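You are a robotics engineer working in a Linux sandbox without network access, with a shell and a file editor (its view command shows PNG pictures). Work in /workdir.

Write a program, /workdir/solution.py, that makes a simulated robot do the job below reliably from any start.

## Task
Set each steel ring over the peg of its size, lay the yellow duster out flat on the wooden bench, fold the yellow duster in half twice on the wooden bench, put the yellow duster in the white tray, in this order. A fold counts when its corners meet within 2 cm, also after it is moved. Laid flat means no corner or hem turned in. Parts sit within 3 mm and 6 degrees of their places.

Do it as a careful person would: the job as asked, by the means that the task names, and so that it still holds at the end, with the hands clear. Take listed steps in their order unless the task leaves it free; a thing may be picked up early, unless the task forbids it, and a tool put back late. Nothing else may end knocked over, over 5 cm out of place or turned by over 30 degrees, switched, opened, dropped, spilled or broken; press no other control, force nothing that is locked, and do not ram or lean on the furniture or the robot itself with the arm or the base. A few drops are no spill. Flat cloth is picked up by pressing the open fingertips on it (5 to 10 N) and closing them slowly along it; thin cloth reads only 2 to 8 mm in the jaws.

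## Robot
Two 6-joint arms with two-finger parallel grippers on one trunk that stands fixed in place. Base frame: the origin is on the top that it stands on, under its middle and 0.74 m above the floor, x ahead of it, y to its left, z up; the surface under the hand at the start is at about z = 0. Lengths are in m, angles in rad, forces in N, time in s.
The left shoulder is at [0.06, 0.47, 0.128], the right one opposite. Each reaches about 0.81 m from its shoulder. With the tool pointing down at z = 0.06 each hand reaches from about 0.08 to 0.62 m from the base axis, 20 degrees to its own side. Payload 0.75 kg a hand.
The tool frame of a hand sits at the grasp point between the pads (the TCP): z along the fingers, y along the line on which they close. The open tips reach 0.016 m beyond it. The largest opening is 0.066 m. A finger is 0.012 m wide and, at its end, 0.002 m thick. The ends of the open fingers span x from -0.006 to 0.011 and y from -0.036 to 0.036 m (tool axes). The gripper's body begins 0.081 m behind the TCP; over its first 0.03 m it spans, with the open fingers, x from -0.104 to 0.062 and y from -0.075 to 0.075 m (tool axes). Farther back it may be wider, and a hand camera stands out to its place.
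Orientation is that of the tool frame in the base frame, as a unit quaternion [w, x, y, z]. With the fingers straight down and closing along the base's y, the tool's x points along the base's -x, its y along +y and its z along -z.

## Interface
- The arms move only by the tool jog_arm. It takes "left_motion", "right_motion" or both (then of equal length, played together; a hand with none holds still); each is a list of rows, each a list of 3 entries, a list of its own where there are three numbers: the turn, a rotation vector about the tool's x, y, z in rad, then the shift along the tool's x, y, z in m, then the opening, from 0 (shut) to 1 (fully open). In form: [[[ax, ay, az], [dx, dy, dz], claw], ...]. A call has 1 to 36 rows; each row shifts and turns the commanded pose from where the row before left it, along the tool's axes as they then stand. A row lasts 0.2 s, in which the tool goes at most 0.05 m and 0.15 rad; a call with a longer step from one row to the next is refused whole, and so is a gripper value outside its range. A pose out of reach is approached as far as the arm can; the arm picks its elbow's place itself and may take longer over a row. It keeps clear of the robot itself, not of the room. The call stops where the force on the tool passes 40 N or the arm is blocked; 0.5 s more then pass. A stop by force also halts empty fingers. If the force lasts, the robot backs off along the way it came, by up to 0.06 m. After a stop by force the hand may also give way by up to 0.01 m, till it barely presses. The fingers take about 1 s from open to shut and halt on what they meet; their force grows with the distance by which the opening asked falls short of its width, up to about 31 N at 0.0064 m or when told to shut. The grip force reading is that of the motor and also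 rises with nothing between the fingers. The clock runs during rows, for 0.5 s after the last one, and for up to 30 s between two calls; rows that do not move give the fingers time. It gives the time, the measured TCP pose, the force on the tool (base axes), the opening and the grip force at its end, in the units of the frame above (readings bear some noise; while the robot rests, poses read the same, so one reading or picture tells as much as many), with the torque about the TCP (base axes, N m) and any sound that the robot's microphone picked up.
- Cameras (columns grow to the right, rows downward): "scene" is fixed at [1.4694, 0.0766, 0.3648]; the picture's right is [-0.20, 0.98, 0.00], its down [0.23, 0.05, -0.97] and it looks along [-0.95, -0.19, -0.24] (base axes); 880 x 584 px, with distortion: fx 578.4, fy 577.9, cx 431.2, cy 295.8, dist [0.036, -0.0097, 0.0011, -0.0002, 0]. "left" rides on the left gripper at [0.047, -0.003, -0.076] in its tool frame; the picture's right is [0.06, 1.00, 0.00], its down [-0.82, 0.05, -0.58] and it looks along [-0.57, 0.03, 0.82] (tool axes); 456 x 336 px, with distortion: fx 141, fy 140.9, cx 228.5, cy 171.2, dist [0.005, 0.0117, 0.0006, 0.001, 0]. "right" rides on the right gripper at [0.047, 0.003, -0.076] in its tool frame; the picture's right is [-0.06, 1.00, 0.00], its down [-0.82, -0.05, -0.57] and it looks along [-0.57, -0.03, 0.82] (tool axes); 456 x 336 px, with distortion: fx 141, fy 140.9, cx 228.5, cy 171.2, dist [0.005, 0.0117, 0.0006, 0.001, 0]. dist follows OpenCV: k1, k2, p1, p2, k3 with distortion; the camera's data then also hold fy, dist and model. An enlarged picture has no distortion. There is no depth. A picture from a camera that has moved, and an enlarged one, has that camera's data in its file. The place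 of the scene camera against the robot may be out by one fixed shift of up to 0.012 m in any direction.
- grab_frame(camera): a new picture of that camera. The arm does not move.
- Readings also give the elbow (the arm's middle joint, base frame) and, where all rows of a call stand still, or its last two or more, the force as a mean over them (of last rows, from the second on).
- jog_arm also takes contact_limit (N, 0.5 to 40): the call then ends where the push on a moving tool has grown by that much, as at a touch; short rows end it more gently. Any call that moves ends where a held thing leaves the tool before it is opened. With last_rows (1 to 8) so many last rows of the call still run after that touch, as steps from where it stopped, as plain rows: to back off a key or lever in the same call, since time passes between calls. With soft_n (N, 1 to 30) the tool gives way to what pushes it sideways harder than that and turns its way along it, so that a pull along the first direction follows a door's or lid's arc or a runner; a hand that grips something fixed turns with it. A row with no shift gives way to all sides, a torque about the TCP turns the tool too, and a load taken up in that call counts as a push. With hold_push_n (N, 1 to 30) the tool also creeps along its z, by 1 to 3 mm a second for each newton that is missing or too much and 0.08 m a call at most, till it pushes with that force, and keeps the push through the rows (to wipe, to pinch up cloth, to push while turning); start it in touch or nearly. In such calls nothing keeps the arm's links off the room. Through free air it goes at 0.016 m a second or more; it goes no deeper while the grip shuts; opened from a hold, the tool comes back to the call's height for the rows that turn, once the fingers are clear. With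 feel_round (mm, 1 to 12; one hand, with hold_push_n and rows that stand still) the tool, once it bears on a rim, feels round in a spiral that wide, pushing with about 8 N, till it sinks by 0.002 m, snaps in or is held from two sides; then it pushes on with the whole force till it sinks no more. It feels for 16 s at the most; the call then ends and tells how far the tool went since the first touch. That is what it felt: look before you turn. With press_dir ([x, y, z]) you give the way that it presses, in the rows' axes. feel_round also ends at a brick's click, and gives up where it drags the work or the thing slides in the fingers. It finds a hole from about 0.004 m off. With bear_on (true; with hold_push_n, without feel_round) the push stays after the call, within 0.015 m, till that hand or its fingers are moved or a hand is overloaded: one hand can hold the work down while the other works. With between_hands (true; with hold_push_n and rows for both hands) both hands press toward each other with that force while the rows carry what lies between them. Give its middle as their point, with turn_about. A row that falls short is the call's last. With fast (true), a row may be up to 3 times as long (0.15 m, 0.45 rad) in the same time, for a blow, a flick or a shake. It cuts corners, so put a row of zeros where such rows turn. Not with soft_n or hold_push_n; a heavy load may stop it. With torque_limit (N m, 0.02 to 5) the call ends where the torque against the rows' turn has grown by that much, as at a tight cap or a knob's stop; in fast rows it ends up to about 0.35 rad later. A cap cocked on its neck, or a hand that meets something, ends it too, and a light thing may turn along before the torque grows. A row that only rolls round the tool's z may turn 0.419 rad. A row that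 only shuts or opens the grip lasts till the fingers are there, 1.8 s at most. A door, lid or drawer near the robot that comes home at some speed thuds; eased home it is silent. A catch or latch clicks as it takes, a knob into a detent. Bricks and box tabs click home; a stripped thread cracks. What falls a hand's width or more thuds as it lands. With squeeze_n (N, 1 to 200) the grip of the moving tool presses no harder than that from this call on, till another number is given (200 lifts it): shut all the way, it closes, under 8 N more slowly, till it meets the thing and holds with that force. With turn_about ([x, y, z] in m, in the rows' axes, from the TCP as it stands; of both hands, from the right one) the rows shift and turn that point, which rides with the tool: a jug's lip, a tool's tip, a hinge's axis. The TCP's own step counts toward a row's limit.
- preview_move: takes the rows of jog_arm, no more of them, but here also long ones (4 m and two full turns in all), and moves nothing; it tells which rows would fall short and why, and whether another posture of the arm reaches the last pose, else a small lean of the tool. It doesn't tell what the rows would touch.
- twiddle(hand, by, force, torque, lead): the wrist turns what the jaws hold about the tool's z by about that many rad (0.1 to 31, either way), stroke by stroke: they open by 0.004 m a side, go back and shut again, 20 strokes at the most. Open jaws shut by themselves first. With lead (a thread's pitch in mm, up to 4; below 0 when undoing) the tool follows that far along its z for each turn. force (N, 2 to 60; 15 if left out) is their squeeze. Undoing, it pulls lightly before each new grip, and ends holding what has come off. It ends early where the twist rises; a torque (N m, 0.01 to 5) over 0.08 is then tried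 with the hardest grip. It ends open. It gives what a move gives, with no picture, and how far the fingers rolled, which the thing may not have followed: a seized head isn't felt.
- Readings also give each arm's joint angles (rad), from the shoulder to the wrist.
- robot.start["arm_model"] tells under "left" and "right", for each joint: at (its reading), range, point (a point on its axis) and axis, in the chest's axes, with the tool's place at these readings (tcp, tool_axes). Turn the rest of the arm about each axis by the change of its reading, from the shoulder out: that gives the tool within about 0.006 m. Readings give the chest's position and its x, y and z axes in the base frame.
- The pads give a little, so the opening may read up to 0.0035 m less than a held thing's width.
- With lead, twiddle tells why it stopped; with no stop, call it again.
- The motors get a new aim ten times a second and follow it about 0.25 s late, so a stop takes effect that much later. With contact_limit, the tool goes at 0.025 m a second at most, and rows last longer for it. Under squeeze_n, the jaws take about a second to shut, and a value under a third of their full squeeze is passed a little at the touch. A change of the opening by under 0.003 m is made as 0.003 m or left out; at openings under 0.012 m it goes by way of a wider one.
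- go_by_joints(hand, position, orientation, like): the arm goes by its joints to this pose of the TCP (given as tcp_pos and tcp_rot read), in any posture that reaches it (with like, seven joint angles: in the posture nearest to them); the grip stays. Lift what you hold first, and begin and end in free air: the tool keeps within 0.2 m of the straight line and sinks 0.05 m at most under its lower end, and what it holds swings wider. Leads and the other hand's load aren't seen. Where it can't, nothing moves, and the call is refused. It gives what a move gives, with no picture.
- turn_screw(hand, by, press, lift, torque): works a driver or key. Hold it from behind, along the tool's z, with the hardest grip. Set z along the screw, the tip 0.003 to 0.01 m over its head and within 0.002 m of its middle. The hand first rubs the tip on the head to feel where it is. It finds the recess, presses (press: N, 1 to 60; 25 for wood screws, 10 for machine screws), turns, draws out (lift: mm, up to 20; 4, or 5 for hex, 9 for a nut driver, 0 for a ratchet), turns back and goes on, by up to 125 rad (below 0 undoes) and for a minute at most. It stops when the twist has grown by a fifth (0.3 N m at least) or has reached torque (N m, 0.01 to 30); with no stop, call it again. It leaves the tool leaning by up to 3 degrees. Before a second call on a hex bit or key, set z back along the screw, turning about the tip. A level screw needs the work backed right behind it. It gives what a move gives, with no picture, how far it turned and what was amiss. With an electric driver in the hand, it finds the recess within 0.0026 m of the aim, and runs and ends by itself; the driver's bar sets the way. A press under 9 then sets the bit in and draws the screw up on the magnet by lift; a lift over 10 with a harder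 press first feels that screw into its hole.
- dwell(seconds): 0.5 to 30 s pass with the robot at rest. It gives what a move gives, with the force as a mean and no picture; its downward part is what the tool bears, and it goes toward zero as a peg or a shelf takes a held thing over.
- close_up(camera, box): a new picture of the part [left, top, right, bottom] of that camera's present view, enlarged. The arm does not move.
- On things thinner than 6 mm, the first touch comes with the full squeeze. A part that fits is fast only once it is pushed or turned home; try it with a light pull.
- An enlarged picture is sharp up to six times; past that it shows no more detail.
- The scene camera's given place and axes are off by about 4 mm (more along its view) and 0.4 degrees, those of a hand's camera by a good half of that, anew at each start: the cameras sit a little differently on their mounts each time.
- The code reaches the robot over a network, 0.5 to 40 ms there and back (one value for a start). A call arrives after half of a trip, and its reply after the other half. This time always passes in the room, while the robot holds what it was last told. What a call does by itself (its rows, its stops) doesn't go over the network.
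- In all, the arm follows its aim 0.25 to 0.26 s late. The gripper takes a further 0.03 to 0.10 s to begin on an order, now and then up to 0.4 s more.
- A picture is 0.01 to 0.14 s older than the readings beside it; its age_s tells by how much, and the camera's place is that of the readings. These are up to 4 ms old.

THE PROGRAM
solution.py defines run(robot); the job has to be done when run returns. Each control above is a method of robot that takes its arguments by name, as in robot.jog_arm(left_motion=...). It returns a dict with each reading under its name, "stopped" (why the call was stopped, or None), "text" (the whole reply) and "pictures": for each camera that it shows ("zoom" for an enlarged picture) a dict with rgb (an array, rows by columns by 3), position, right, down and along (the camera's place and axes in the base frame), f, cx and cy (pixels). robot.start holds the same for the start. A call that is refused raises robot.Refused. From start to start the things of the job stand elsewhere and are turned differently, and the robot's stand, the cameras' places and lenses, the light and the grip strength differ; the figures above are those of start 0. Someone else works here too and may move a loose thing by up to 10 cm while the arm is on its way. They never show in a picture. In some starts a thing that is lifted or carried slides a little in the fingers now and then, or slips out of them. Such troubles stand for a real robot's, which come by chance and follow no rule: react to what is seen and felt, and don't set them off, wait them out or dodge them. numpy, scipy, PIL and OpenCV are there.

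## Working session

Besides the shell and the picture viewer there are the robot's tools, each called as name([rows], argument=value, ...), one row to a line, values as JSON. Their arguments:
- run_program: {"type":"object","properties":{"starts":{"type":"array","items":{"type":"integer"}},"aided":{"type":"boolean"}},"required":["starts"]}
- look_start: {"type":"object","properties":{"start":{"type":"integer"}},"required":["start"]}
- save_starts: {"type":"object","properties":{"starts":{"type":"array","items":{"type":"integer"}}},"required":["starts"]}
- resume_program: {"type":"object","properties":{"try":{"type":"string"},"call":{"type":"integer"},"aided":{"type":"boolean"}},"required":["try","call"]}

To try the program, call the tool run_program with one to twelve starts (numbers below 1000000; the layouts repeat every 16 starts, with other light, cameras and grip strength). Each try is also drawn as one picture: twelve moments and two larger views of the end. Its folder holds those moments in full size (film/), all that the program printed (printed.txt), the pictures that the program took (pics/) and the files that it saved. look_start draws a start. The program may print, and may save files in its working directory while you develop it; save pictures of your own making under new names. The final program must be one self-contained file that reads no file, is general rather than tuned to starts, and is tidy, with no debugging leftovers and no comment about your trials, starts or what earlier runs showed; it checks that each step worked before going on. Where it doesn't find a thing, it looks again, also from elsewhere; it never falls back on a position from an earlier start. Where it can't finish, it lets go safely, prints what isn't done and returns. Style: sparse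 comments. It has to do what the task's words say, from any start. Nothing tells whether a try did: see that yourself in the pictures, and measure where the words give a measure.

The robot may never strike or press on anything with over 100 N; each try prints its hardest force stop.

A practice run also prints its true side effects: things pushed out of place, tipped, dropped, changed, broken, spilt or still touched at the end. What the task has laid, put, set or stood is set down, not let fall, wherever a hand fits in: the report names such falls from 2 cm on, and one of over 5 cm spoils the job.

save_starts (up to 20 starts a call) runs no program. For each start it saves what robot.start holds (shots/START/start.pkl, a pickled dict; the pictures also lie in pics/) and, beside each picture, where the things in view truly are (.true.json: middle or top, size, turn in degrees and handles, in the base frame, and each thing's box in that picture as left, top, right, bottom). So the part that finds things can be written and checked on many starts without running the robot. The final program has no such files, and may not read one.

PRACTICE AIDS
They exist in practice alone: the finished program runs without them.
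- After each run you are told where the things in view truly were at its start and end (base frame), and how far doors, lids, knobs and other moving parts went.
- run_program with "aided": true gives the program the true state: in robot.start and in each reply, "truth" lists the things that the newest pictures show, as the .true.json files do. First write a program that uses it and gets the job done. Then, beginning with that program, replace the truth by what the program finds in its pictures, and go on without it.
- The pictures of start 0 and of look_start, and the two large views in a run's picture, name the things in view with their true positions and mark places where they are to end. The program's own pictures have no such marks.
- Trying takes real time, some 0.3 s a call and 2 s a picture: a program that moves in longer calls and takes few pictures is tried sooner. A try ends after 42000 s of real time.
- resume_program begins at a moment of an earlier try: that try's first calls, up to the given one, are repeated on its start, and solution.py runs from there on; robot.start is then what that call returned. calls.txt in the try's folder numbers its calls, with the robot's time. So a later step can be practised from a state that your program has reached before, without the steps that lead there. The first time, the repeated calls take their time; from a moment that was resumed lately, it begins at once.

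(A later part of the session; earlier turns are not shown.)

run_program(starts=[112,113,114,115,116,117,118,119,120,121,123,126], aided=true)

```text
start 112: the program ran to its end; ended at 851 s after 677 calls; force stops 0; side effects: gauge duster is still touched; picture: runs/027_start112/film.png
truly, at the start (base frame, m): eight millimetre setting ring middle [0.262, -0.141, 0.007], turned -117.0 degrees; twelve millimetre setting ring middle [0.474, -0.058, 0.007], turned 151.0 degrees; sixteen millimetre setting ring middle [0.505, -0.175, 0.017], turned 74.0 degrees; twenty millimetre setting ring middle [0.585, 0.052, 0.007], turned -152.0 degrees; twenty-four millimetre setting ring middle [0.37, -0.119, 0.017], turned 113.0 degrees; thirty millimetre setting ring middle [0.652, -0.19, 0.017], turned 75.0 degrees; yellow duster middle [0.49, 0.114, 0.019], its own corners [[0.46, 0.045, 0.001], [0.412, 0.153, 0.001], [0.454, 0.189, 0.001], [0.581, 0.144, 0.001]], 23% lying open; wooden bench top [0.335, -0.05, 0.0], turned 90.0 degrees; white tray top [0.584, 0.359, 0.003], turned 91.0 degrees; red kit board middle [0.53, -0.22, 0.008], turned 90.0 degrees; ring stand middle [0.53, -0.3, 0.027], turned 90.0 degrees; plated test bolt middle [0.48, -0.05, -0.152], turned 90.0 degrees; plated test bolt middle [0.48, -0.115, -0.152], turned 90.0 degrees; plated test bolt middle [0.48, 0.015, -0.152], turned 90.0 degrees; duster tray middle [0.584, 0.359, 0.011], turned 91.0 degrees
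truly, at the end (base frame, m): eight millimetre setting ring middle [0.664, -0.3, 0.033], turned -164.0 degrees; twelve millimetre setting ring middle [0.623, -0.301, 0.033], turned 108.0 degrees; sixteen millimetre setting ring middle [0.578, -0.3, 0.033], turned 64.0 degrees; twenty millimetre setting ring middle [0.527, -0.3, 0.033], turned 136.0 degrees; twenty-four millimetre setting ring middle [0.472, -0.3, 0.033], turned 84.0 degrees; thirty millimetre setting ring middle [0.411, -0.3, 0.033], turned 79.0 degrees; yellow duster middle [0.292, 0.071, 0.008], its own corners [[0.185, -0.061, 0.06], [0.172, 0.201, 0.037], [0.438, 0.209, 0.001], [0.434, -0.076, 0.005]], 93% lying open; wooden bench top [0.335, -0.05, 0.0], turned 90.0 degrees; white tray top [0.584, 0.359, 0.003], turned 91.0 degrees; beige kit board middle [0.395, 0.17, -0.189], turned 90.0 degrees; plated test bolt middle [0.48, -0.05, -0.152], turned 90.0 degrees; bolt jig middle [0.465, 0.17, -0.177], turned 90.0 degrees; plated test bolt middle [0.48, -0.115, -0.152], turned 90.0 degrees; plated test bolt middle [0.48, 0.015, -0.152], turned 90.0 degrees; red kit board middle [0.53, -0.22, 0.008], turned 90.0 degrees; hardened washer middle [0.48, 0.325, -0.18], turned 90.0 degrees

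start 113: the program ran to its end; ended at 891 s after 715 calls; force stops 0; side effects: gauge duster is still touched; picture: runs/027_start113/film.png
truly, at the start (base frame, m): eight millimetre setting ring middle [0.706, -0.071, 0.007], turned -20.0 degrees; twelve millimetre setting ring middle [0.714, -0.162, 0.007], turned 120.0 degrees; sixteen millimetre setting ring middle [0.546, -0.191, 0.017], turned -34.0 degrees; twenty millimetre setting ring middle [0.369, -0.235, 0.017], turned 174.0 degrees; twenty-four millimetre setting ring middle [0.433, -0.091, 0.013], turned -27.0 degrees; thirty millimetre setting ring middle [0.617, -0.052, 0.007], turned -29.0 degrees; yellow duster middle [0.513, 0.066, 0.019], its own corners [[0.511, -0.01, 0.002], [0.43, 0.081, 0.004], [0.46, 0.119, 0.001], [0.616, 0.117, 0.001]], 27% lying open; wooden bench top [0.335, -0.05, 0.0], turned 90.0 degrees; white tray top [0.585, 0.37, 0.003], turned 90.0 degrees; blue t-shirt middle [0.338, -0.522, 0.044], its own corners (two of the hem, then the upper outer ends) [[0.33, -0.428, 0.003], [0.356, -0.532, 0.002], [0.209, -0.441, 0.012], [0.397, -0.453, 0.001]], the middle of its top edge [0.306, -0.632, 0.005], 12% lying open; duster tray middle [0.585, 0.37, 0.011], turned 90.0 degrees; ring stand middle [0.53, -0.3, 0.027], turned 90.0 degrees
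truly, at the end (base frame, m): eight millimetre setting ring middle [0.663, -0.3, 0.033], turned -29.0 degrees; twelve millimetre setting ring middle [0.623, -0.3, 0.033], turned 133.0 degrees; sixteen millimetre setting ring middle [0.577, -0.3, 0.033], turned -37.0 degrees; twenty millimetre setting ring middle [0.527, -0.3, 0.033], turned 144.0 degrees; twenty-four millimetre setting ring middle [0.471, -0.3, 0.033], turned -94.0 degrees; thirty millimetre setting ring middle [0.41, -0.3, 0.033], turned -34.0 degrees; yellow duster middle [0.276, 0.063, 0.003], its own corners [[0.145, 0.227, 0.007], [0.123, -0.062, 0.017], [0.405, -0.094, 0.001], [0.394, 0.158, 0.049]], 94% lying open; wooden bench top [0.335, -0.05, 0.0], turned 90.0 degrees; white tray top [0.585, 0.371, 0.003], turned 90.0 degrees; red kit board middle [0.53, -0.22, 0.008], turned 90.0 degrees; ring stand middle [0.529, -0.3, 0.027], turned 90.0 degrees; duster tray middle [0.585, 0.371, 0.011], turned 90.0 degrees; gauge bridge middle [0.43, 0.13, -0.351], turned 90.0 degrees; square column middle [0.425, 0.327, -0.31], turned 90.0 degrees; long test bolt middle [0.5, 0.13, -0.349], turned -180.0 degrees; square column middle [0.495, 0.327, -0.31], turned 90.0 degrees

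start 114: the program ran to its end; ended at 918 s after 731 calls; force stops 0; side effects: gauge duster is still touched; picture: runs/027_start114/film.png
truly, at the start (base frame, m): eight millimetre setting ring middle [0.318, -0.146, 0.007], turned 92.0 degrees; twelve millimetre setting ring middle [0.398, -0.037, 0.007], turned 13.0 degrees; sixteen millimetre setting ring middle [0.528, -0.225, 0.017], turned 167.0 degrees; twenty millimetre setting ring middle [0.564, 0.032, 0.007], turned -179.0 degrees; twenty-four millimetre setting ring middle [0.322, -0.228, 0.007], turned 113.0 degrees; thirty millimetre setting ring middle [0.643, -0.116, 0.017], turned 28.0 degrees; yellow duster middle [0.515, 0.15, 0.019], its own corners [[0.504, 0.07, 0.001], [0.43, 0.158, 0.001], [0.437, 0.196, 0.002], [0.581, 0.164, 0.001]], 26% lying open; wooden bench top [0.335, -0.05, 0.0], turned 90.0 degrees; white tray top [0.601, 0.35, 0.003], turned 88.0 degrees; red kit board middle [0.53, -0.22, 0.008], turned 90.0 degrees; ring stand middle [0.53, -0.3, 0.027], turned 90.0 degrees; duster tray middle [0.601, 0.35, 0.011], turned 88.0 degrees
truly, at the end (base frame, m): eight millimetre setting ring middle [0.663, -0.299, 0.033], turned 60.0 degrees; twelve millimetre setting ring middle [0.622, -0.299, 0.033], turned -28.0 degrees; sixteen millimetre setting ring middle [0.577, -0.3, 0.033], turned 155.0 degrees; twenty millimetre setting ring middle [0.527, -0.3, 0.033], turned 154.0 degrees; twenty-four millimetre setting ring middle [0.471, -0.3, 0.033], turned 92.0 degrees; thirty millimetre setting ring middle [0.411, -0.3, 0.033], turned 23.0 degrees; yellow duster middle [0.268, 0.062, 0.002], its own corners [[0.39, -0.095, 0.001], [0.428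, 0.185, 0.015], [0.149, 0.226, 0.007], [0.142, -0.03, 0.004]], 94% lying open; wooden bench top [0.335, -0.05, 0.0], turned 90.0 degrees; white tray top [0.601, 0.35, 0.003], turned 88.0 degrees; duster tray middle [0.601, 0.35, 0.011], turned 88.0 degrees; red kit board middle [0.53, -0.22, 0.008], turned 90.0 degrees; ring stand middle [0.529, -0.3, 0.027], turned 90.0 degrees; riser block middle [0.385, -0.132, -0.359], turned 90.0 degrees

start 115: the program ran to its end; ended at 842 s after 699 calls; force stops 0; side effects: gauge duster is still touched; picture: runs/027_start115/film.png
truly, at the start (base frame, m): eight millimetre setting ring middle [0.412, -0.162, 0.017], turned -169.0 degrees; twelve millimetre setting ring middle [0.309, -0.157, 0.007], turned -54.0 degrees; sixteen millimetre setting ring middle [0.501, -0.196, 0.017], turned 138.0 degrees; twenty millimetre setting ring middle [0.386, -0.215, 0.017], turned 16.0 degrees; twenty-four millimetre setting ring middle [0.61, -0.133, 0.017], turned -127.0 degrees; thirty millimetre setting ring middle [0.486, -0.066, 0.007], turned -170.0 degrees; yellow duster middle [0.55, 0.092, 0.018], its own corners [[0.541, 0.021, 0.001], [0.464, 0.101, 0.013], [0.48, 0.149, 0.008], [0.614, 0.119, 0.001]], 26% lying open; wooden bench top [0.335, -0.05, 0.0], turned 90.0 degrees; white tray top [0.603, 0.338, 0.003], turned 88.0 degrees; red kit board middle [0.53, -0.22, 0.008], turned 90.0 degrees; ring stand middle [0.53, -0.3, 0.027], turned 90.0 degrees; duster tray middle [0.603, 0.338, 0.011], turned 88.0 degrees
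truly, at the end (base frame, m): eight millimetre setting ring middle [0.663, -0.3, 0.033], turned 163.0 degrees; twelve millimetre setting ring middle [0.622, -0.3, 0.033], turned -76.0 degrees; sixteen millimetre setting ring middle [0.576, -0.3, 0.033], turned 113.0 degrees; twenty millimetre setting ring middle [0.526, -0.3, 0.033], turned 0.0 degrees; twenty-four millimetre setting ring middle [0.47, -0.3, 0.033], turned -135.0 degrees; thirty millimetre setting ring middle [0.409, -0.3, 0.033], turned 175.0 degrees; yellow duster middle [0.238, -0.035, 0.005], its own corners [[0.321, 0.029, 0.001], [0.31, 0.035, 0.005], [0.298, 0.045, 0.003], [0.305, -0.01, 0.001]], 27% lying open; wooden bench top [0.335, -0.05, 0.0], turned 90.0 degrees; white tray top [0.603, 0.338, 0.003], turned 88.0 degrees; blue t-shirt middle [0.338, -0.522, 0.044], its own corners (two of the hem, then the upper outer ends) [[0.33, -0.428, 0.003], [0.356, -0.532, 0.002], [0.209, -0.441, 0.012], [0.397, -0.453, 0.001]], the middle of its top edge [0.306, -0.632, 0.005], 12% lying open; beige kit board middle [0.395, 0.17, -0.189], turned 90.0 degrees; ring stand middle [0.529, -0.3, 0.027], turned 90.0 degrees; grey kit board middle [0.088, 0.17, -0.189], turned 90.0 degrees; red kit board middle [0.53, -0.22, 0.008], turned 90.0 degrees; polished mount middle [0.173, 0.38, -0.18], turned -69.0 degrees; plated test nut middle [0.34, 0.405, -0.183], turned 90.0 degrees

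start 116: the program ran to its end; ended at 905 s after 711 calls; force stops 0; side effects: none; picture: runs/027_start116/film.png
truly, at the start (base frame, m): eight millimetre setting ring middle [0.284, -0.189, 0.007], turned 145.0 degrees; twelve millimetre setting ring middle [0.633, -0.164, 0.017], turned 148.0 degrees; sixteen millimetre setting ring middle [0.533, -0.197, 0.017], turned -2.0 degrees; twenty millimetre setting ring middle [0.242, -0.123, 0.007], turned -78.0 degrees; twenty-four millimetre setting ring middle [0.486, -0.087, 0.013], turned 134.0 degrees; thirty millimetre setting ring middle [0.67, -0.088, 0.013], turned -87.0 degrees; yellow duster middle [0.544, 0.089, 0.016], its own corners [[0.541, 0.022, 0.002], [0.463, 0.101, 0.012], [0.469, 0.167, 0.001], [0.638, 0.136, 0.001]], 29% lying open; wooden bench top [0.335, -0.05, 0.0], turned 90.0 degrees; white tray top [0.597, 0.349, 0.003], turned 88.0 degrees; blue t-shirt middle [0.338, -0.522, 0.044], its own corners (two of the hem, then the upper outer ends) [[0.33, -0.428, 0.003], [0.356, -0.532, 0.002], [0.209, -0.441, 0.012], [0.397, -0.453, 0.001]], the middle of its top edge [0.306, -0.632, 0.005], 12% lying open; duster tray middle [0.597, 0.349, 0.011], turned 88.0 degrees; ring stand middle [0.53, -0.3, 0.027], turned 90.0 degrees
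truly, at the end (base frame, m): eight millimetre setting ring middle [0.663, -0.299, 0.033], turned 107.0 degrees; twelve millimetre setting ring middle [0.623, -0.3, 0.033], turned 147.0 degrees; sixteen millimetre setting ring middle [0.577, -0.3, 0.033], turned -19.0 degrees; twenty millimetre setting ring middle [0.527, -0.3, 0.033], turned -117.0 degrees; twenty-four millimetre setting ring middle [0.471, -0.3, 0.033], turned 61.0 degrees; thirty millimetre setting ring middle [0.41, -0.3, 0.033], turned -124.0 degrees; yellow duster middle [0.294, 0.07, 0.002], its own corners [[0.15, 0.22, 0.005], [0.149, -0.074, 0.001], [0.436, -0.077, 0.008], [0.438, 0.211, 0.006]], 99% lying open; wooden bench top [0.335, -0.05, 0.0], turned 90.0 degrees; white tray top [0.597, 0.349, 0.003], turned 88.0 degrees; blue t-shirt middle [0.338, -0.522, 0.044], its own corners (two of the hem, then the upper outer ends) [[0.33, -0.428, 0.003], [0.356, -0.532, 0.002], [0.209, -0.441, 0.012], [0.397, -0.453, 0.001]], the middle of its top edge [0.306, -0.632, 0.005], 12% lying open; ring stand middle [0.529, -0.3, 0.027], turned 90.0 degrees; red kit board middle [0.529, -0.22, 0.008], turned 90.0 degrees

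start 117: the program ran to its end; ended at 1025 s after 827 calls; force stops 0; side effects: none; picture: runs/027_start117/film.png
truly, at the start (base frame, m): eight millimetre setting ring middle [0.354, -0.206, 0.012], turned -87.0 degrees; twelve millimetre setting ring middle [0.697, -0.096, 0.013], turned -168.0 degrees; sixteen millimetre setting ring middle [0.492, -0.226, 0.017], turned -1.0 degrees; twenty millimetre setting ring middle [0.432, -0.047, 0.007], turned 108.0 degrees; twenty-four millimetre setting ring middle [0.424, -0.149, 0.017], turned -120.0 degrees; thirty millimetre setting ring middle [0.626, -0.216, 0.017], turned -20.0 degrees; yellow duster middle [0.566, 0.125, 0.018], its own corners [[0.563, 0.045, 0.001], [0.479, 0.121, 0.001], [0.493, 0.181, 0.001], [0.649, 0.191, 0.001]], 28% lying open; wooden bench top [0.335, -0.05, 0.0], turned 90.0 degrees; white tray top [0.592, 0.347, 0.003], turned 87.0 degrees; blue t-shirt middle [0.338, -0.522, 0.044], its own corners (two of the hem, then the upper outer ends) [[0.33, -0.428, 0.003], [0.356, -0.532, 0.002], [0.209, -0.441, 0.012], [0.397, -0.453, 0.001]], the middle of its top edge [0.306, -0.632, 0.005], 12% lying open; duster tray middle [0.592, 0.347, 0.011], turned 87.0 degrees; bolt jig middle [0.465, 0.17, -0.177], turned 90.0 degrees; beige kit board middle [0.395, 0.17, -0.189], turned 90.0 degrees; ring stand middle [0.53, -0.3, 0.027], turned 90.0 degrees
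truly, at the end (base frame, m): eight millimetre setting ring middle [0.663, -0.303, 0.033], turned -75.0 degrees; twelve millimetre setting ring middle [0.623, -0.302, 0.033], turned -166.0 degrees; sixteen millimetre setting ring middle [0.577, -0.302, 0.033], turned -28.0 degrees; twenty millimetre setting ring middle [0.527, -0.301, 0.033], turned 66.0 degrees; twenty-four millimetre setting ring middle [0.471, -0.3, 0.033], turned -139.0 degrees; thirty millimetre setting ring middle [0.41, -0.3, 0.033], turned -19.0 degrees; yellow duster middle [0.293, 0.073, 0.001], its own corners [[0.148, 0.226, 0.001], [0.155, -0.064, 0.001], [0.44, -0.076, 0.003], [0.422, 0.202, 0.001]], 99% lying open; wooden bench top [0.335, -0.05, 0.0], turned 90.0 degrees; white tray top [0.592, 0.347, 0.003], turned 87.0 degrees; red kit board middle [0.53, -0.22, 0.008], turned 90.0 degrees; ring stand middle [0.529, -0.302, 0.027], turned 89.0 degrees; duster tray middle [0.592, 0.347, 0.011], turned 87.0 degrees; bolt jig middle [0.465, 0.17, -0.177], turned 90.0 degrees; beige kit board middle [0.395, 0.17, -0.189], turned 90.0 degrees; blue t-shirt middle [0.338, -0.522, 0.044], its own corners (two of the hem, then the upper outer ends) [[0.33, -0.428, 0.003], [0.356, -0.532, 0.002], [0.209, -0.441, 0.012], [0.397, -0.453, 0.001]], the middle of its top edge [0.306, -0.632, 0.005], 12% lying open

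start 118: the program ran to its end; ended at 883 s after 720 calls; force stops 0; side effects: gauge duster is still touched; picture: runs/027_start118/film.png
truly, at the start (base frame, m): eight millimetre setting ring middle [0.467, -0.077, 0.007], turned -161.0 degrees; twelve millimetre setting ring middle [0.404, -0.193, 0.017], turned 119.0 degrees; sixteen millimetre setting ring middle [0.515, -0.215, 0.017], turned -84.0 degrees; twenty millimetre setting ring middle [0.323, -0.266, 0.007], turned -115.0 degrees; twenty-four millimetre setting ring middle [0.355, -0.115, 0.014], turned -1.0 degrees; thirty millimetre setting ring middle [0.676, -0.068, 0.007], turned 132.0 degrees; yellow duster middle [0.585, 0.099, 0.018], its own corners [[0.582, 0.039, 0.001], [0.505, 0.114, 0.023], [0.518, 0.163, 0.001], [0.648, 0.107, 0.003]], 23% lying open; wooden bench top [0.335, -0.05, 0.0], turned 90.0 degrees; white tray top [0.593, 0.353, 0.003], turned 89.0 degrees; red kit board middle [0.53, -0.22, 0.008], turned 90.0 degrees; ring stand middle [0.53, -0.3, 0.027], turned 90.0 degrees; duster tray middle [0.593, 0.353, 0.011], turned 89.0 degrees
truly, at the end (base frame, m): eight millimetre setting ring middle [0.663, -0.3, 0.033], turned 151.0 degrees; twelve millimetre setting ring middle [0.622, -0.299, 0.033], turned 103.0 degrees; sixteen millimetre setting ring middle [0.577, -0.3, 0.033], turned -95.0 degrees; twenty millimetre setting ring middle [0.527, -0.299, 0.033], turned -82.0 degrees; twenty-four millimetre setting ring middle [0.471, -0.3, 0.033], turned 21.0 degrees; thirty millimetre setting ring middle [0.41, -0.299, 0.033], turned 114.0 degrees; yellow duster middle [0.291, 0.06, 0.004], its own corners [[0.178, 0.204, 0.022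], [0.176, -0.049, 0.027], [0.422, -0.089, 0.001], [0.438, 0.192, 0.012]], 93% lying open; wooden bench top [0.335, -0.05, 0.0], turned 90.0 degrees; white tray top [0.593, 0.353, 0.003], turned 89.0 degrees; red kit board middle [0.53, -0.22, 0.008], turned 90.0 degrees; ring stand middle [0.529, -0.3, 0.027], turned 90.0 degrees; duster tray middle [0.593, 0.353, 0.011], turned 89.0 degrees

start 119: the program ran to its end; ended at 783 s after 632 calls; force stops 0; side effects: none; picture: runs/027_start119/film.png
truly, at the start (base frame, m): eight millimetre setting ring middle [0.464, -0.198, 0.017], turned -150.0 degrees; twelve millimetre setting ring middle [0.688, -0.231, 0.017], turned -68.0 degrees; sixteen millimetre setting ring middle [0.542, -0.191, 0.017], turned -29.0 degrees; twenty millimetre setting ring middle [0.38, -0.135, 0.017], turned -128.0 degrees; twenty-four millimetre setting ring middle [0.466, -0.077, 0.007], turned 33.0 degrees; thirty millimetre setting ring middle [0.664, -0.139, 0.017], turned -76.0 degrees; yellow duster middle [0.492, 0.07, 0.018], its own corners [[0.483, -0.016, 0.001], [0.403, 0.088, 0.002], [0.43, 0.113, 0.012], [0.552, 0.102, 0.003]], 24% lying open; wooden bench top [0.335, -0.05, 0.0], turned 90.0 degrees; white tray top [0.593, 0.354, 0.003], turned 88.0 degrees; blue t-shirt middle [0.338, -0.522, 0.044], its own corners (two of the hem, then the upper outer ends) [[0.33, -0.428, 0.003], [0.356, -0.532, 0.002], [0.209, -0.441, 0.012], [0.397, -0.453, 0.001]], the middle of its top edge [0.306, -0.632, 0.005], 12% lying open; duster tray middle [0.593, 0.354, 0.011], turned 88.0 degrees; ring stand middle [0.53, -0.3, 0.027], turned 90.0 degrees
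truly, at the end (base frame, m): eight millimetre setting ring middle [0.665, -0.3, 0.033], turned -166.0 degrees; twelve millimetre setting ring middle [0.624, -0.299, 0.033], turned -73.0 degrees; sixteen millimetre setting ring middle [0.578, -0.299, 0.033], turned -37.0 degrees; twenty millimetre setting ring middle [0.528, -0.299, 0.033], turned -155.0 degrees; twenty-four millimetre setting ring middle [0.473, -0.299, 0.033], turned -9.0 degrees; thirty millimetre setting ring middle [0.412, -0.3, 0.033], turned -79.0 degrees; yellow duster middle [0.595, 0.358, 0.009], its own corners [[0.654, 0.425, 0.007], [0.646, 0.43, 0.03], [0.655, 0.44, 0.024], [0.65, 0.434, 0.022]], 25% lying open; wooden bench top [0.335, -0.05, 0.0], turned 90.0 degrees; white tray top [0.613, 0.338, 0.003], turned 85.0 degrees; duster tray middle [0.613, 0.338, 0.011], turned 85.0 degrees; blue t-shirt middle [0.338, -0.522, 0.044], its own corners (two of the hem, then the upper outer ends) [[0.33, -0.428, 0.003], [0.356, -0.532, 0.002], [0.209, -0.441, 0.012], [0.397, -0.453, 0.001]], the middle of its top edge [0.306, -0.632, 0.005], 12% lying open; ring stand middle [0.53, -0.3, 0.027], turned 90.0 degrees; red kit board middle [0.53, -0.22, 0.008], turned 90.0 degrees

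start 120: the program ran to its end; ended at 864 s after 663 calls; force stops 0; side effects: none; picture: runs/027_start120/film.png
truly, at the start (base frame, m): eight millimetre setting ring middle [0.689, -0.174, 0.017], turned 73.0 degrees; twelve millimetre setting ring middle [0.619, -0.003, 0.007], turned -25.0 degrees; sixteen millimetre setting ring middle [0.577, -0.184, 0.017], turned 68.0 degrees; twenty millimetre setting ring middle [0.438, -0.135, 0.017], turned -77.0 degrees; twenty-four millimetre setting ring middle [0.337, -0.156, 0.007], turned 20.0 degrees; thirty millimetre setting ring middle [0.396, -0.036, 0.007], turned -158.0 degrees; yellow duster middle [0.453, 0.097, 0.018], its own corners [[0.439, 0.032, 0.001], [0.391, 0.107, 0.001], [0.389, 0.165, 0.001], [0.525, 0.105, 0.001]], 24% lying open; wooden bench top [0.335, -0.05, 0.0], turned 90.0 degrees; white tray top [0.601, 0.357, 0.003], turned 94.0 degrees; blue t-shirt middle [0.338, -0.522, 0.044], its own corners (two of the hem, then the upper outer ends) [[0.33, -0.428, 0.003], [0.356, -0.532, 0.002], [0.209, -0.441, 0.012], [0.397, -0.453, 0.001]], the middle of its top edge [0.306, -0.632, 0.005], 12% lying open; duster tray middle [0.601, 0.357, 0.011], turned 94.0 degrees
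truly, at the end (base frame, m): eight millimetre setting ring middle [0.663, -0.302, 0.033], turned 60.0 degrees; twelve millimetre setting ring middle [0.622, -0.301, 0.033], turned -46.0 degrees; sixteen millimetre setting ring middle [0.577, -0.301, 0.033], turned 61.0 degrees; twenty millimetre setting ring middle [0.526, -0.301, 0.033], turned -27.0 degrees; twenty-four millimetre setting ring middle [0.471, -0.3, 0.033], turned 14.0 degrees; thirty millimetre setting ring middle [0.41, -0.3, 0.033], turned 175.0 degrees; yellow duster middle [0.288, 0.073, 0.002], its own corners [[0.139, -0.074, 0.001], [0.417, -0.059, 0.001], [0.434, 0.217, 0.002], [0.146, 0.22, 0.001]], 100% lying open; wooden bench top [0.335, -0.05, 0.0], turned 90.0 degrees; white tray top [0.601, 0.357, 0.003], turned 94.0 degrees; red kit board middle [0.53, -0.22, 0.008], turned 90.0 degrees; duster tray middle [0.601, 0.357, 0.011], turned 94.0 degrees; ring stand middle [0.529, -0.301, 0.027], turned 90.0 degrees; square column middle [0.425, 0.327, -0.31], turned 90.0 degrees

start 121: the program ran to its end; ended at 915 s after 735 calls; force stops 0; side effects: none; picture: runs/027_start121/film.png
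truly, at the start (base frame, m): eight millimetre setting ring middle [0.493, 0.039, 0.007], turned -57.0 degrees; twelve millimetre setting ring middle [0.39, 0.089, 0.007], turned -12.0 degrees; sixteen millimetre setting ring middle [0.496, -0.118, 0.017], turned 165.0 degrees; twenty millimetre setting ring middle [0.261, -0.034, 0.007], turned 90.0 degrees; twenty-four millimetre setting ring middle [0.346, -0.029, 0.013], turned -42.0 degrees; thirty millimetre setting ring middle [0.648, 0.038, 0.007], turned 31.0 degrees; yellow duster middle [0.5, 0.184, 0.018], its own corners [[0.486, 0.109, 0.001], [0.41, 0.197, 0.001], [0.433, 0.237, 0.003], [0.566, 0.216, 0.003]], 27% lying open; wooden bench top [0.335, 0.05, 0.0], turned 90.0 degrees; white tray top [0.597, 0.468, 0.003], turned 91.0 degrees; blue t-shirt middle [0.338, -0.422, 0.044], its own corners (two of the hem, then the upper outer ends) [[0.33, -0.328, 0.003], [0.356, -0.432, 0.002], [0.209, -0.341, 0.012], [0.397, -0.353, 0.001]], the middle of its top edge [0.306, -0.532, 0.005], 12% lying open; ring stand middle [0.53, -0.2, 0.027], turned 90.0 degrees; red kit board middle [0.53, -0.12, 0.008], turned 90.0 degrees
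truly, at the end (base frame, m): eight millimetre setting ring middle [0.663, -0.202, 0.033], turned -82.0 degrees; twelve millimetre setting ring middle [0.622, -0.201, 0.033], turned -63.0 degrees; sixteen millimetre setting ring middle [0.577, -0.201, 0.033], turned 161.0 degrees; twenty millimetre setting ring middle [0.526, -0.201, 0.033], turned 117.0 degrees; twenty-four millimetre setting ring middle [0.471, -0.2, 0.033], turned -16.0 degrees; thirty millimetre setting ring middle [0.41, -0.2, 0.033], turned -26.0 degrees; yellow duster middle [0.258, 0.298, 0.01], its own corners [[0.333, 0.353, 0.001], [0.302, 0.222, 0.009], [0.325, 0.148, 0.001], [0.224, 0.216, 0.028]], 30% lying open; wooden bench top [0.335, 0.05, 0.0], turned 90.0 degrees; white tray top [0.597, 0.468, 0.003], turned 91.0 degrees; blue t-shirt middle [0.338, -0.422, 0.044], its own corners (two of the hem, then the upper outer ends) [[0.33, -0.328, 0.003], [0.356, -0.432, 0.002], [0.209, -0.341, 0.012], [0.397, -0.353, 0.001]], the middle of its top edge [0.306, -0.532, 0.005], 12% lying open; ring stand middle [0.529, -0.201, 0.027], turned 90.0 degrees; red kit board middle [0.53, -0.12, 0.008], turned 90.0 degrees

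start 123: the program ran to its end; ended at 897 s after 675 calls; force stops 0; side effects: gauge duster is still touched; picture: runs/027_start123/film.png
truly, at the start (base frame, m): eight millimetre setting ring middle [0.322, -0.122, 0.007], turned -8.0 degrees; twelve millimetre setting ring middle [0.732, -0.222, 0.007], turned -33.0 degrees; sixteen millimetre setting ring middle [0.519, -0.2, 0.017], turned 149.0 degrees; twenty millimetre setting ring middle [0.425, -0.09, 0.013], turned 9.0 degrees; twenty-four millimetre setting ring middle [0.335, -0.227, 0.007], turned 82.0 degrees; thirty millimetre setting ring middle [0.565, -0.123, 0.017], turned -40.0 degrees; yellow duster middle [0.577, 0.086, 0.02], its own corners [[0.571, 0.008, 0.001], [0.49, 0.099, 0.001], [0.506, 0.135, 0.002], [0.693, 0.12, 0.001]], 26% lying open; wooden bench top [0.335, -0.05, 0.0], turned 90.0 degrees; white tray top [0.585, 0.354, 0.003], turned 93.0 degrees; blue t-shirt middle [0.338, -0.522, 0.044], its own corners (two of the hem, then the upper outer ends) [[0.33, -0.428, 0.003], [0.356, -0.532, 0.002], [0.209, -0.441, 0.012], [0.397, -0.453, 0.001]], the middle of its top edge [0.306, -0.632, 0.005], 12% lying open; duster tray middle [0.585, 0.354, 0.011], turned 93.0 degrees; ring stand middle [0.53, -0.3, 0.027], turned 90.0 degrees
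truly, at the end (base frame, m): eight millimetre setting ring middle [0.663, -0.3, 0.033], turned -30.0 degrees; twelve millimetre setting ring middle [0.622, -0.3, 0.033], turned -30.0 degrees; sixteen millimetre setting ring middle [0.578, -0.3, 0.033], turned 143.0 degrees; twenty millimetre setting ring middle [0.527, -0.299, 0.033], turned -62.0 degrees; twenty-four millimetre setting ring middle [0.471, -0.299, 0.033], turned 75.0 degrees; thirty millimetre setting ring middle [0.41, -0.299, 0.033], turned -49.0 degrees; yellow duster middle [0.236, 0.088, 0.013], its own corners [[0.309, 0.111, 0.038], [0.23, 0.181, 0.017], [0.351, 0.06, 0.014], [0.175, -0.052, 0.045]], 43% lying open; wooden bench top [0.335, -0.05, 0.0], turned 90.0 degrees; white tray top [0.585, 0.354, 0.003], turned 93.0 degrees; red kit board middle [0.53, -0.22, 0.008], turned 90.0 degrees; ring stand middle [0.529, -0.3, 0.027], turned 90.0 degrees; duster tray middle [0.585, 0.354, 0.011], turned 93.0 degrees

start 126: the program ran to its end; ended at 856 s after 680 calls; force stops 0; side effects: gauge duster is still touched; picture: runs/027_start126/film.png
truly, at the start (base frame, m): eight millimetre setting ring middle [0.54, -0.145, 0.017], turned -155.0 degrees; twelve millimetre setting ring middle [0.642, -0.208, 0.017], turned -24.0 degrees; sixteen millimetre setting ring middle [0.498, -0.23, 0.017], turned 156.0 degrees; twenty millimetre setting ring middle [0.367, 0.023, 0.007], turned -55.0 degrees; twenty-four millimetre setting ring middle [0.35, -0.134, 0.013], turned 123.0 degrees; thirty millimetre setting ring middle [0.471, -0.135, 0.017], turned -32.0 degrees; yellow duster middle [0.528, 0.117, 0.017], its own corners [[0.508, 0.049, 0.002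], [0.454, 0.151, 0.001], [0.464, 0.201, 0.001], [0.628, 0.136, 0.001]], 26% lying open; wooden bench top [0.335, -0.05, 0.0], turned 90.0 degrees; white tray top [0.59, 0.344, 0.003], turned 86.0 degrees; red kit board middle [0.53, -0.22, 0.008], turned 90.0 degrees; ring stand middle [0.53, -0.3, 0.027], turned 90.0 degrees; duster tray middle [0.59, 0.344, 0.011], turned 86.0 degrees
truly, at the end (base frame, m): eight millimetre setting ring middle [0.664, -0.299, 0.033], turned -167.0 degrees; twelve millimetre setting ring middle [0.622, -0.3, 0.033], turned -30.0 degrees; sixteen millimetre setting ring middle [0.578, -0.3, 0.033], turned 148.0 degrees; twenty millimetre setting ring middle [0.527, -0.299, 0.033], turned -93.0 degrees; twenty-four millimetre setting ring middle [0.471, -0.299, 0.033], turned 142.0 degrees; thirty millimetre setting ring middle [0.41, -0.299, 0.033], turned -44.0 degrees; yellow duster middle [0.204, 0.084, 0.008], its own corners [[0.304, 0.101, 0.001], [0.186, 0.235, 0.007], [0.26, 0.098, 0.001], [0.176, -0.103, 0.001]], 61% lying open; wooden bench top [0.335, -0.05, 0.0], turned 90.0 degrees; white tray top [0.59, 0.344, 0.003], turned 86.0 degrees; blue t-shirt middle [0.338, -0.522, 0.044], its own corners (two of the hem, then the upper outer ends) [[0.33, -0.428, 0.003], [0.356, -0.532, 0.002], [0.209, -0.441, 0.012], [0.397, -0.453, 0.001]], the middle of its top edge [0.306, -0.632, 0.005], 12% lying open; ring stand middle [0.529, -0.3, 0.027], turned 90.0 degrees; red kit board middle [0.53, -0.22, 0.008], turned 90.0 degrees; duster tray middle [0.59, 0.344, 0.011], turned 86.0 degrees; square column middle [0.425, 0.327, -0.31], turned 90.0 degrees
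```

```bash
cd /workdir && ls && wc -l src/*.py exp/*.py
```

```text
build.sh
exp
pics
runs
shots
solution.py
src
start0
tools_m.py
   554 src/cloth.py
   372 src/cloth_v2.py
   451 src/cloth_v3.py
   483 src/cloth_v4.py
   514 src/cloth_v5.py
   353 src/core.py
   152 src/core_old.py
   273 src/core_v1.py
   324 src/core_v5.py
   150 src/dev.py
   369 src/rings.py
   312 src/rings_v1.py
   300 src/see.py
   151 src/see_old.py
   291 src/see_v1.py
   175 src/sheet.py
     8 exp/apex.py
    35 exp/blunt.py
    26 exp/cl0.py
    65 exp/cl1.py
    22 exp/e1.py
    22 exp/e2.py
    21 exp/e3.py
    36 exp/e4.py
   162 exp/e5.py
   174 exp/e6.py
    33 exp/fit0.py
    17 exp/folds.py
    15 exp/folds2.py
    20 exp/irons.py
    20 exp/joints.py
    16 exp/lays.py
    89 exp/lib0.py
    11 exp/lips.py
    29 exp/m1.py
    90 exp/mock.py
    14 exp/mockres.py
    11 exp/modes.py
    24 exp/off.py
    28 exp/r1.py
     8 exp/r2.py
    22 exp/r3.py
     5 exp/r4.py
    19 exp/res.py
    22 exp/ridge.py
    22 exp/ridge2.py
    13 exp/ridge3.py
     8 exp/rolls.py
    17 exp/seq.py
    14 exp/shear.py
    15 exp/stow.py
    38 exp/stows.py
     5 exp/sub.py
    14 exp/sunk.py
    28 exp/t1.py
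    13 exp/tamp.py
    19 exp/tamp2.py
    15 exp/tips.py
    21 exp/tips2.py
    14 exp/trails.py
    29 exp/util.py
    53 exp/x.py
  6626 total
```

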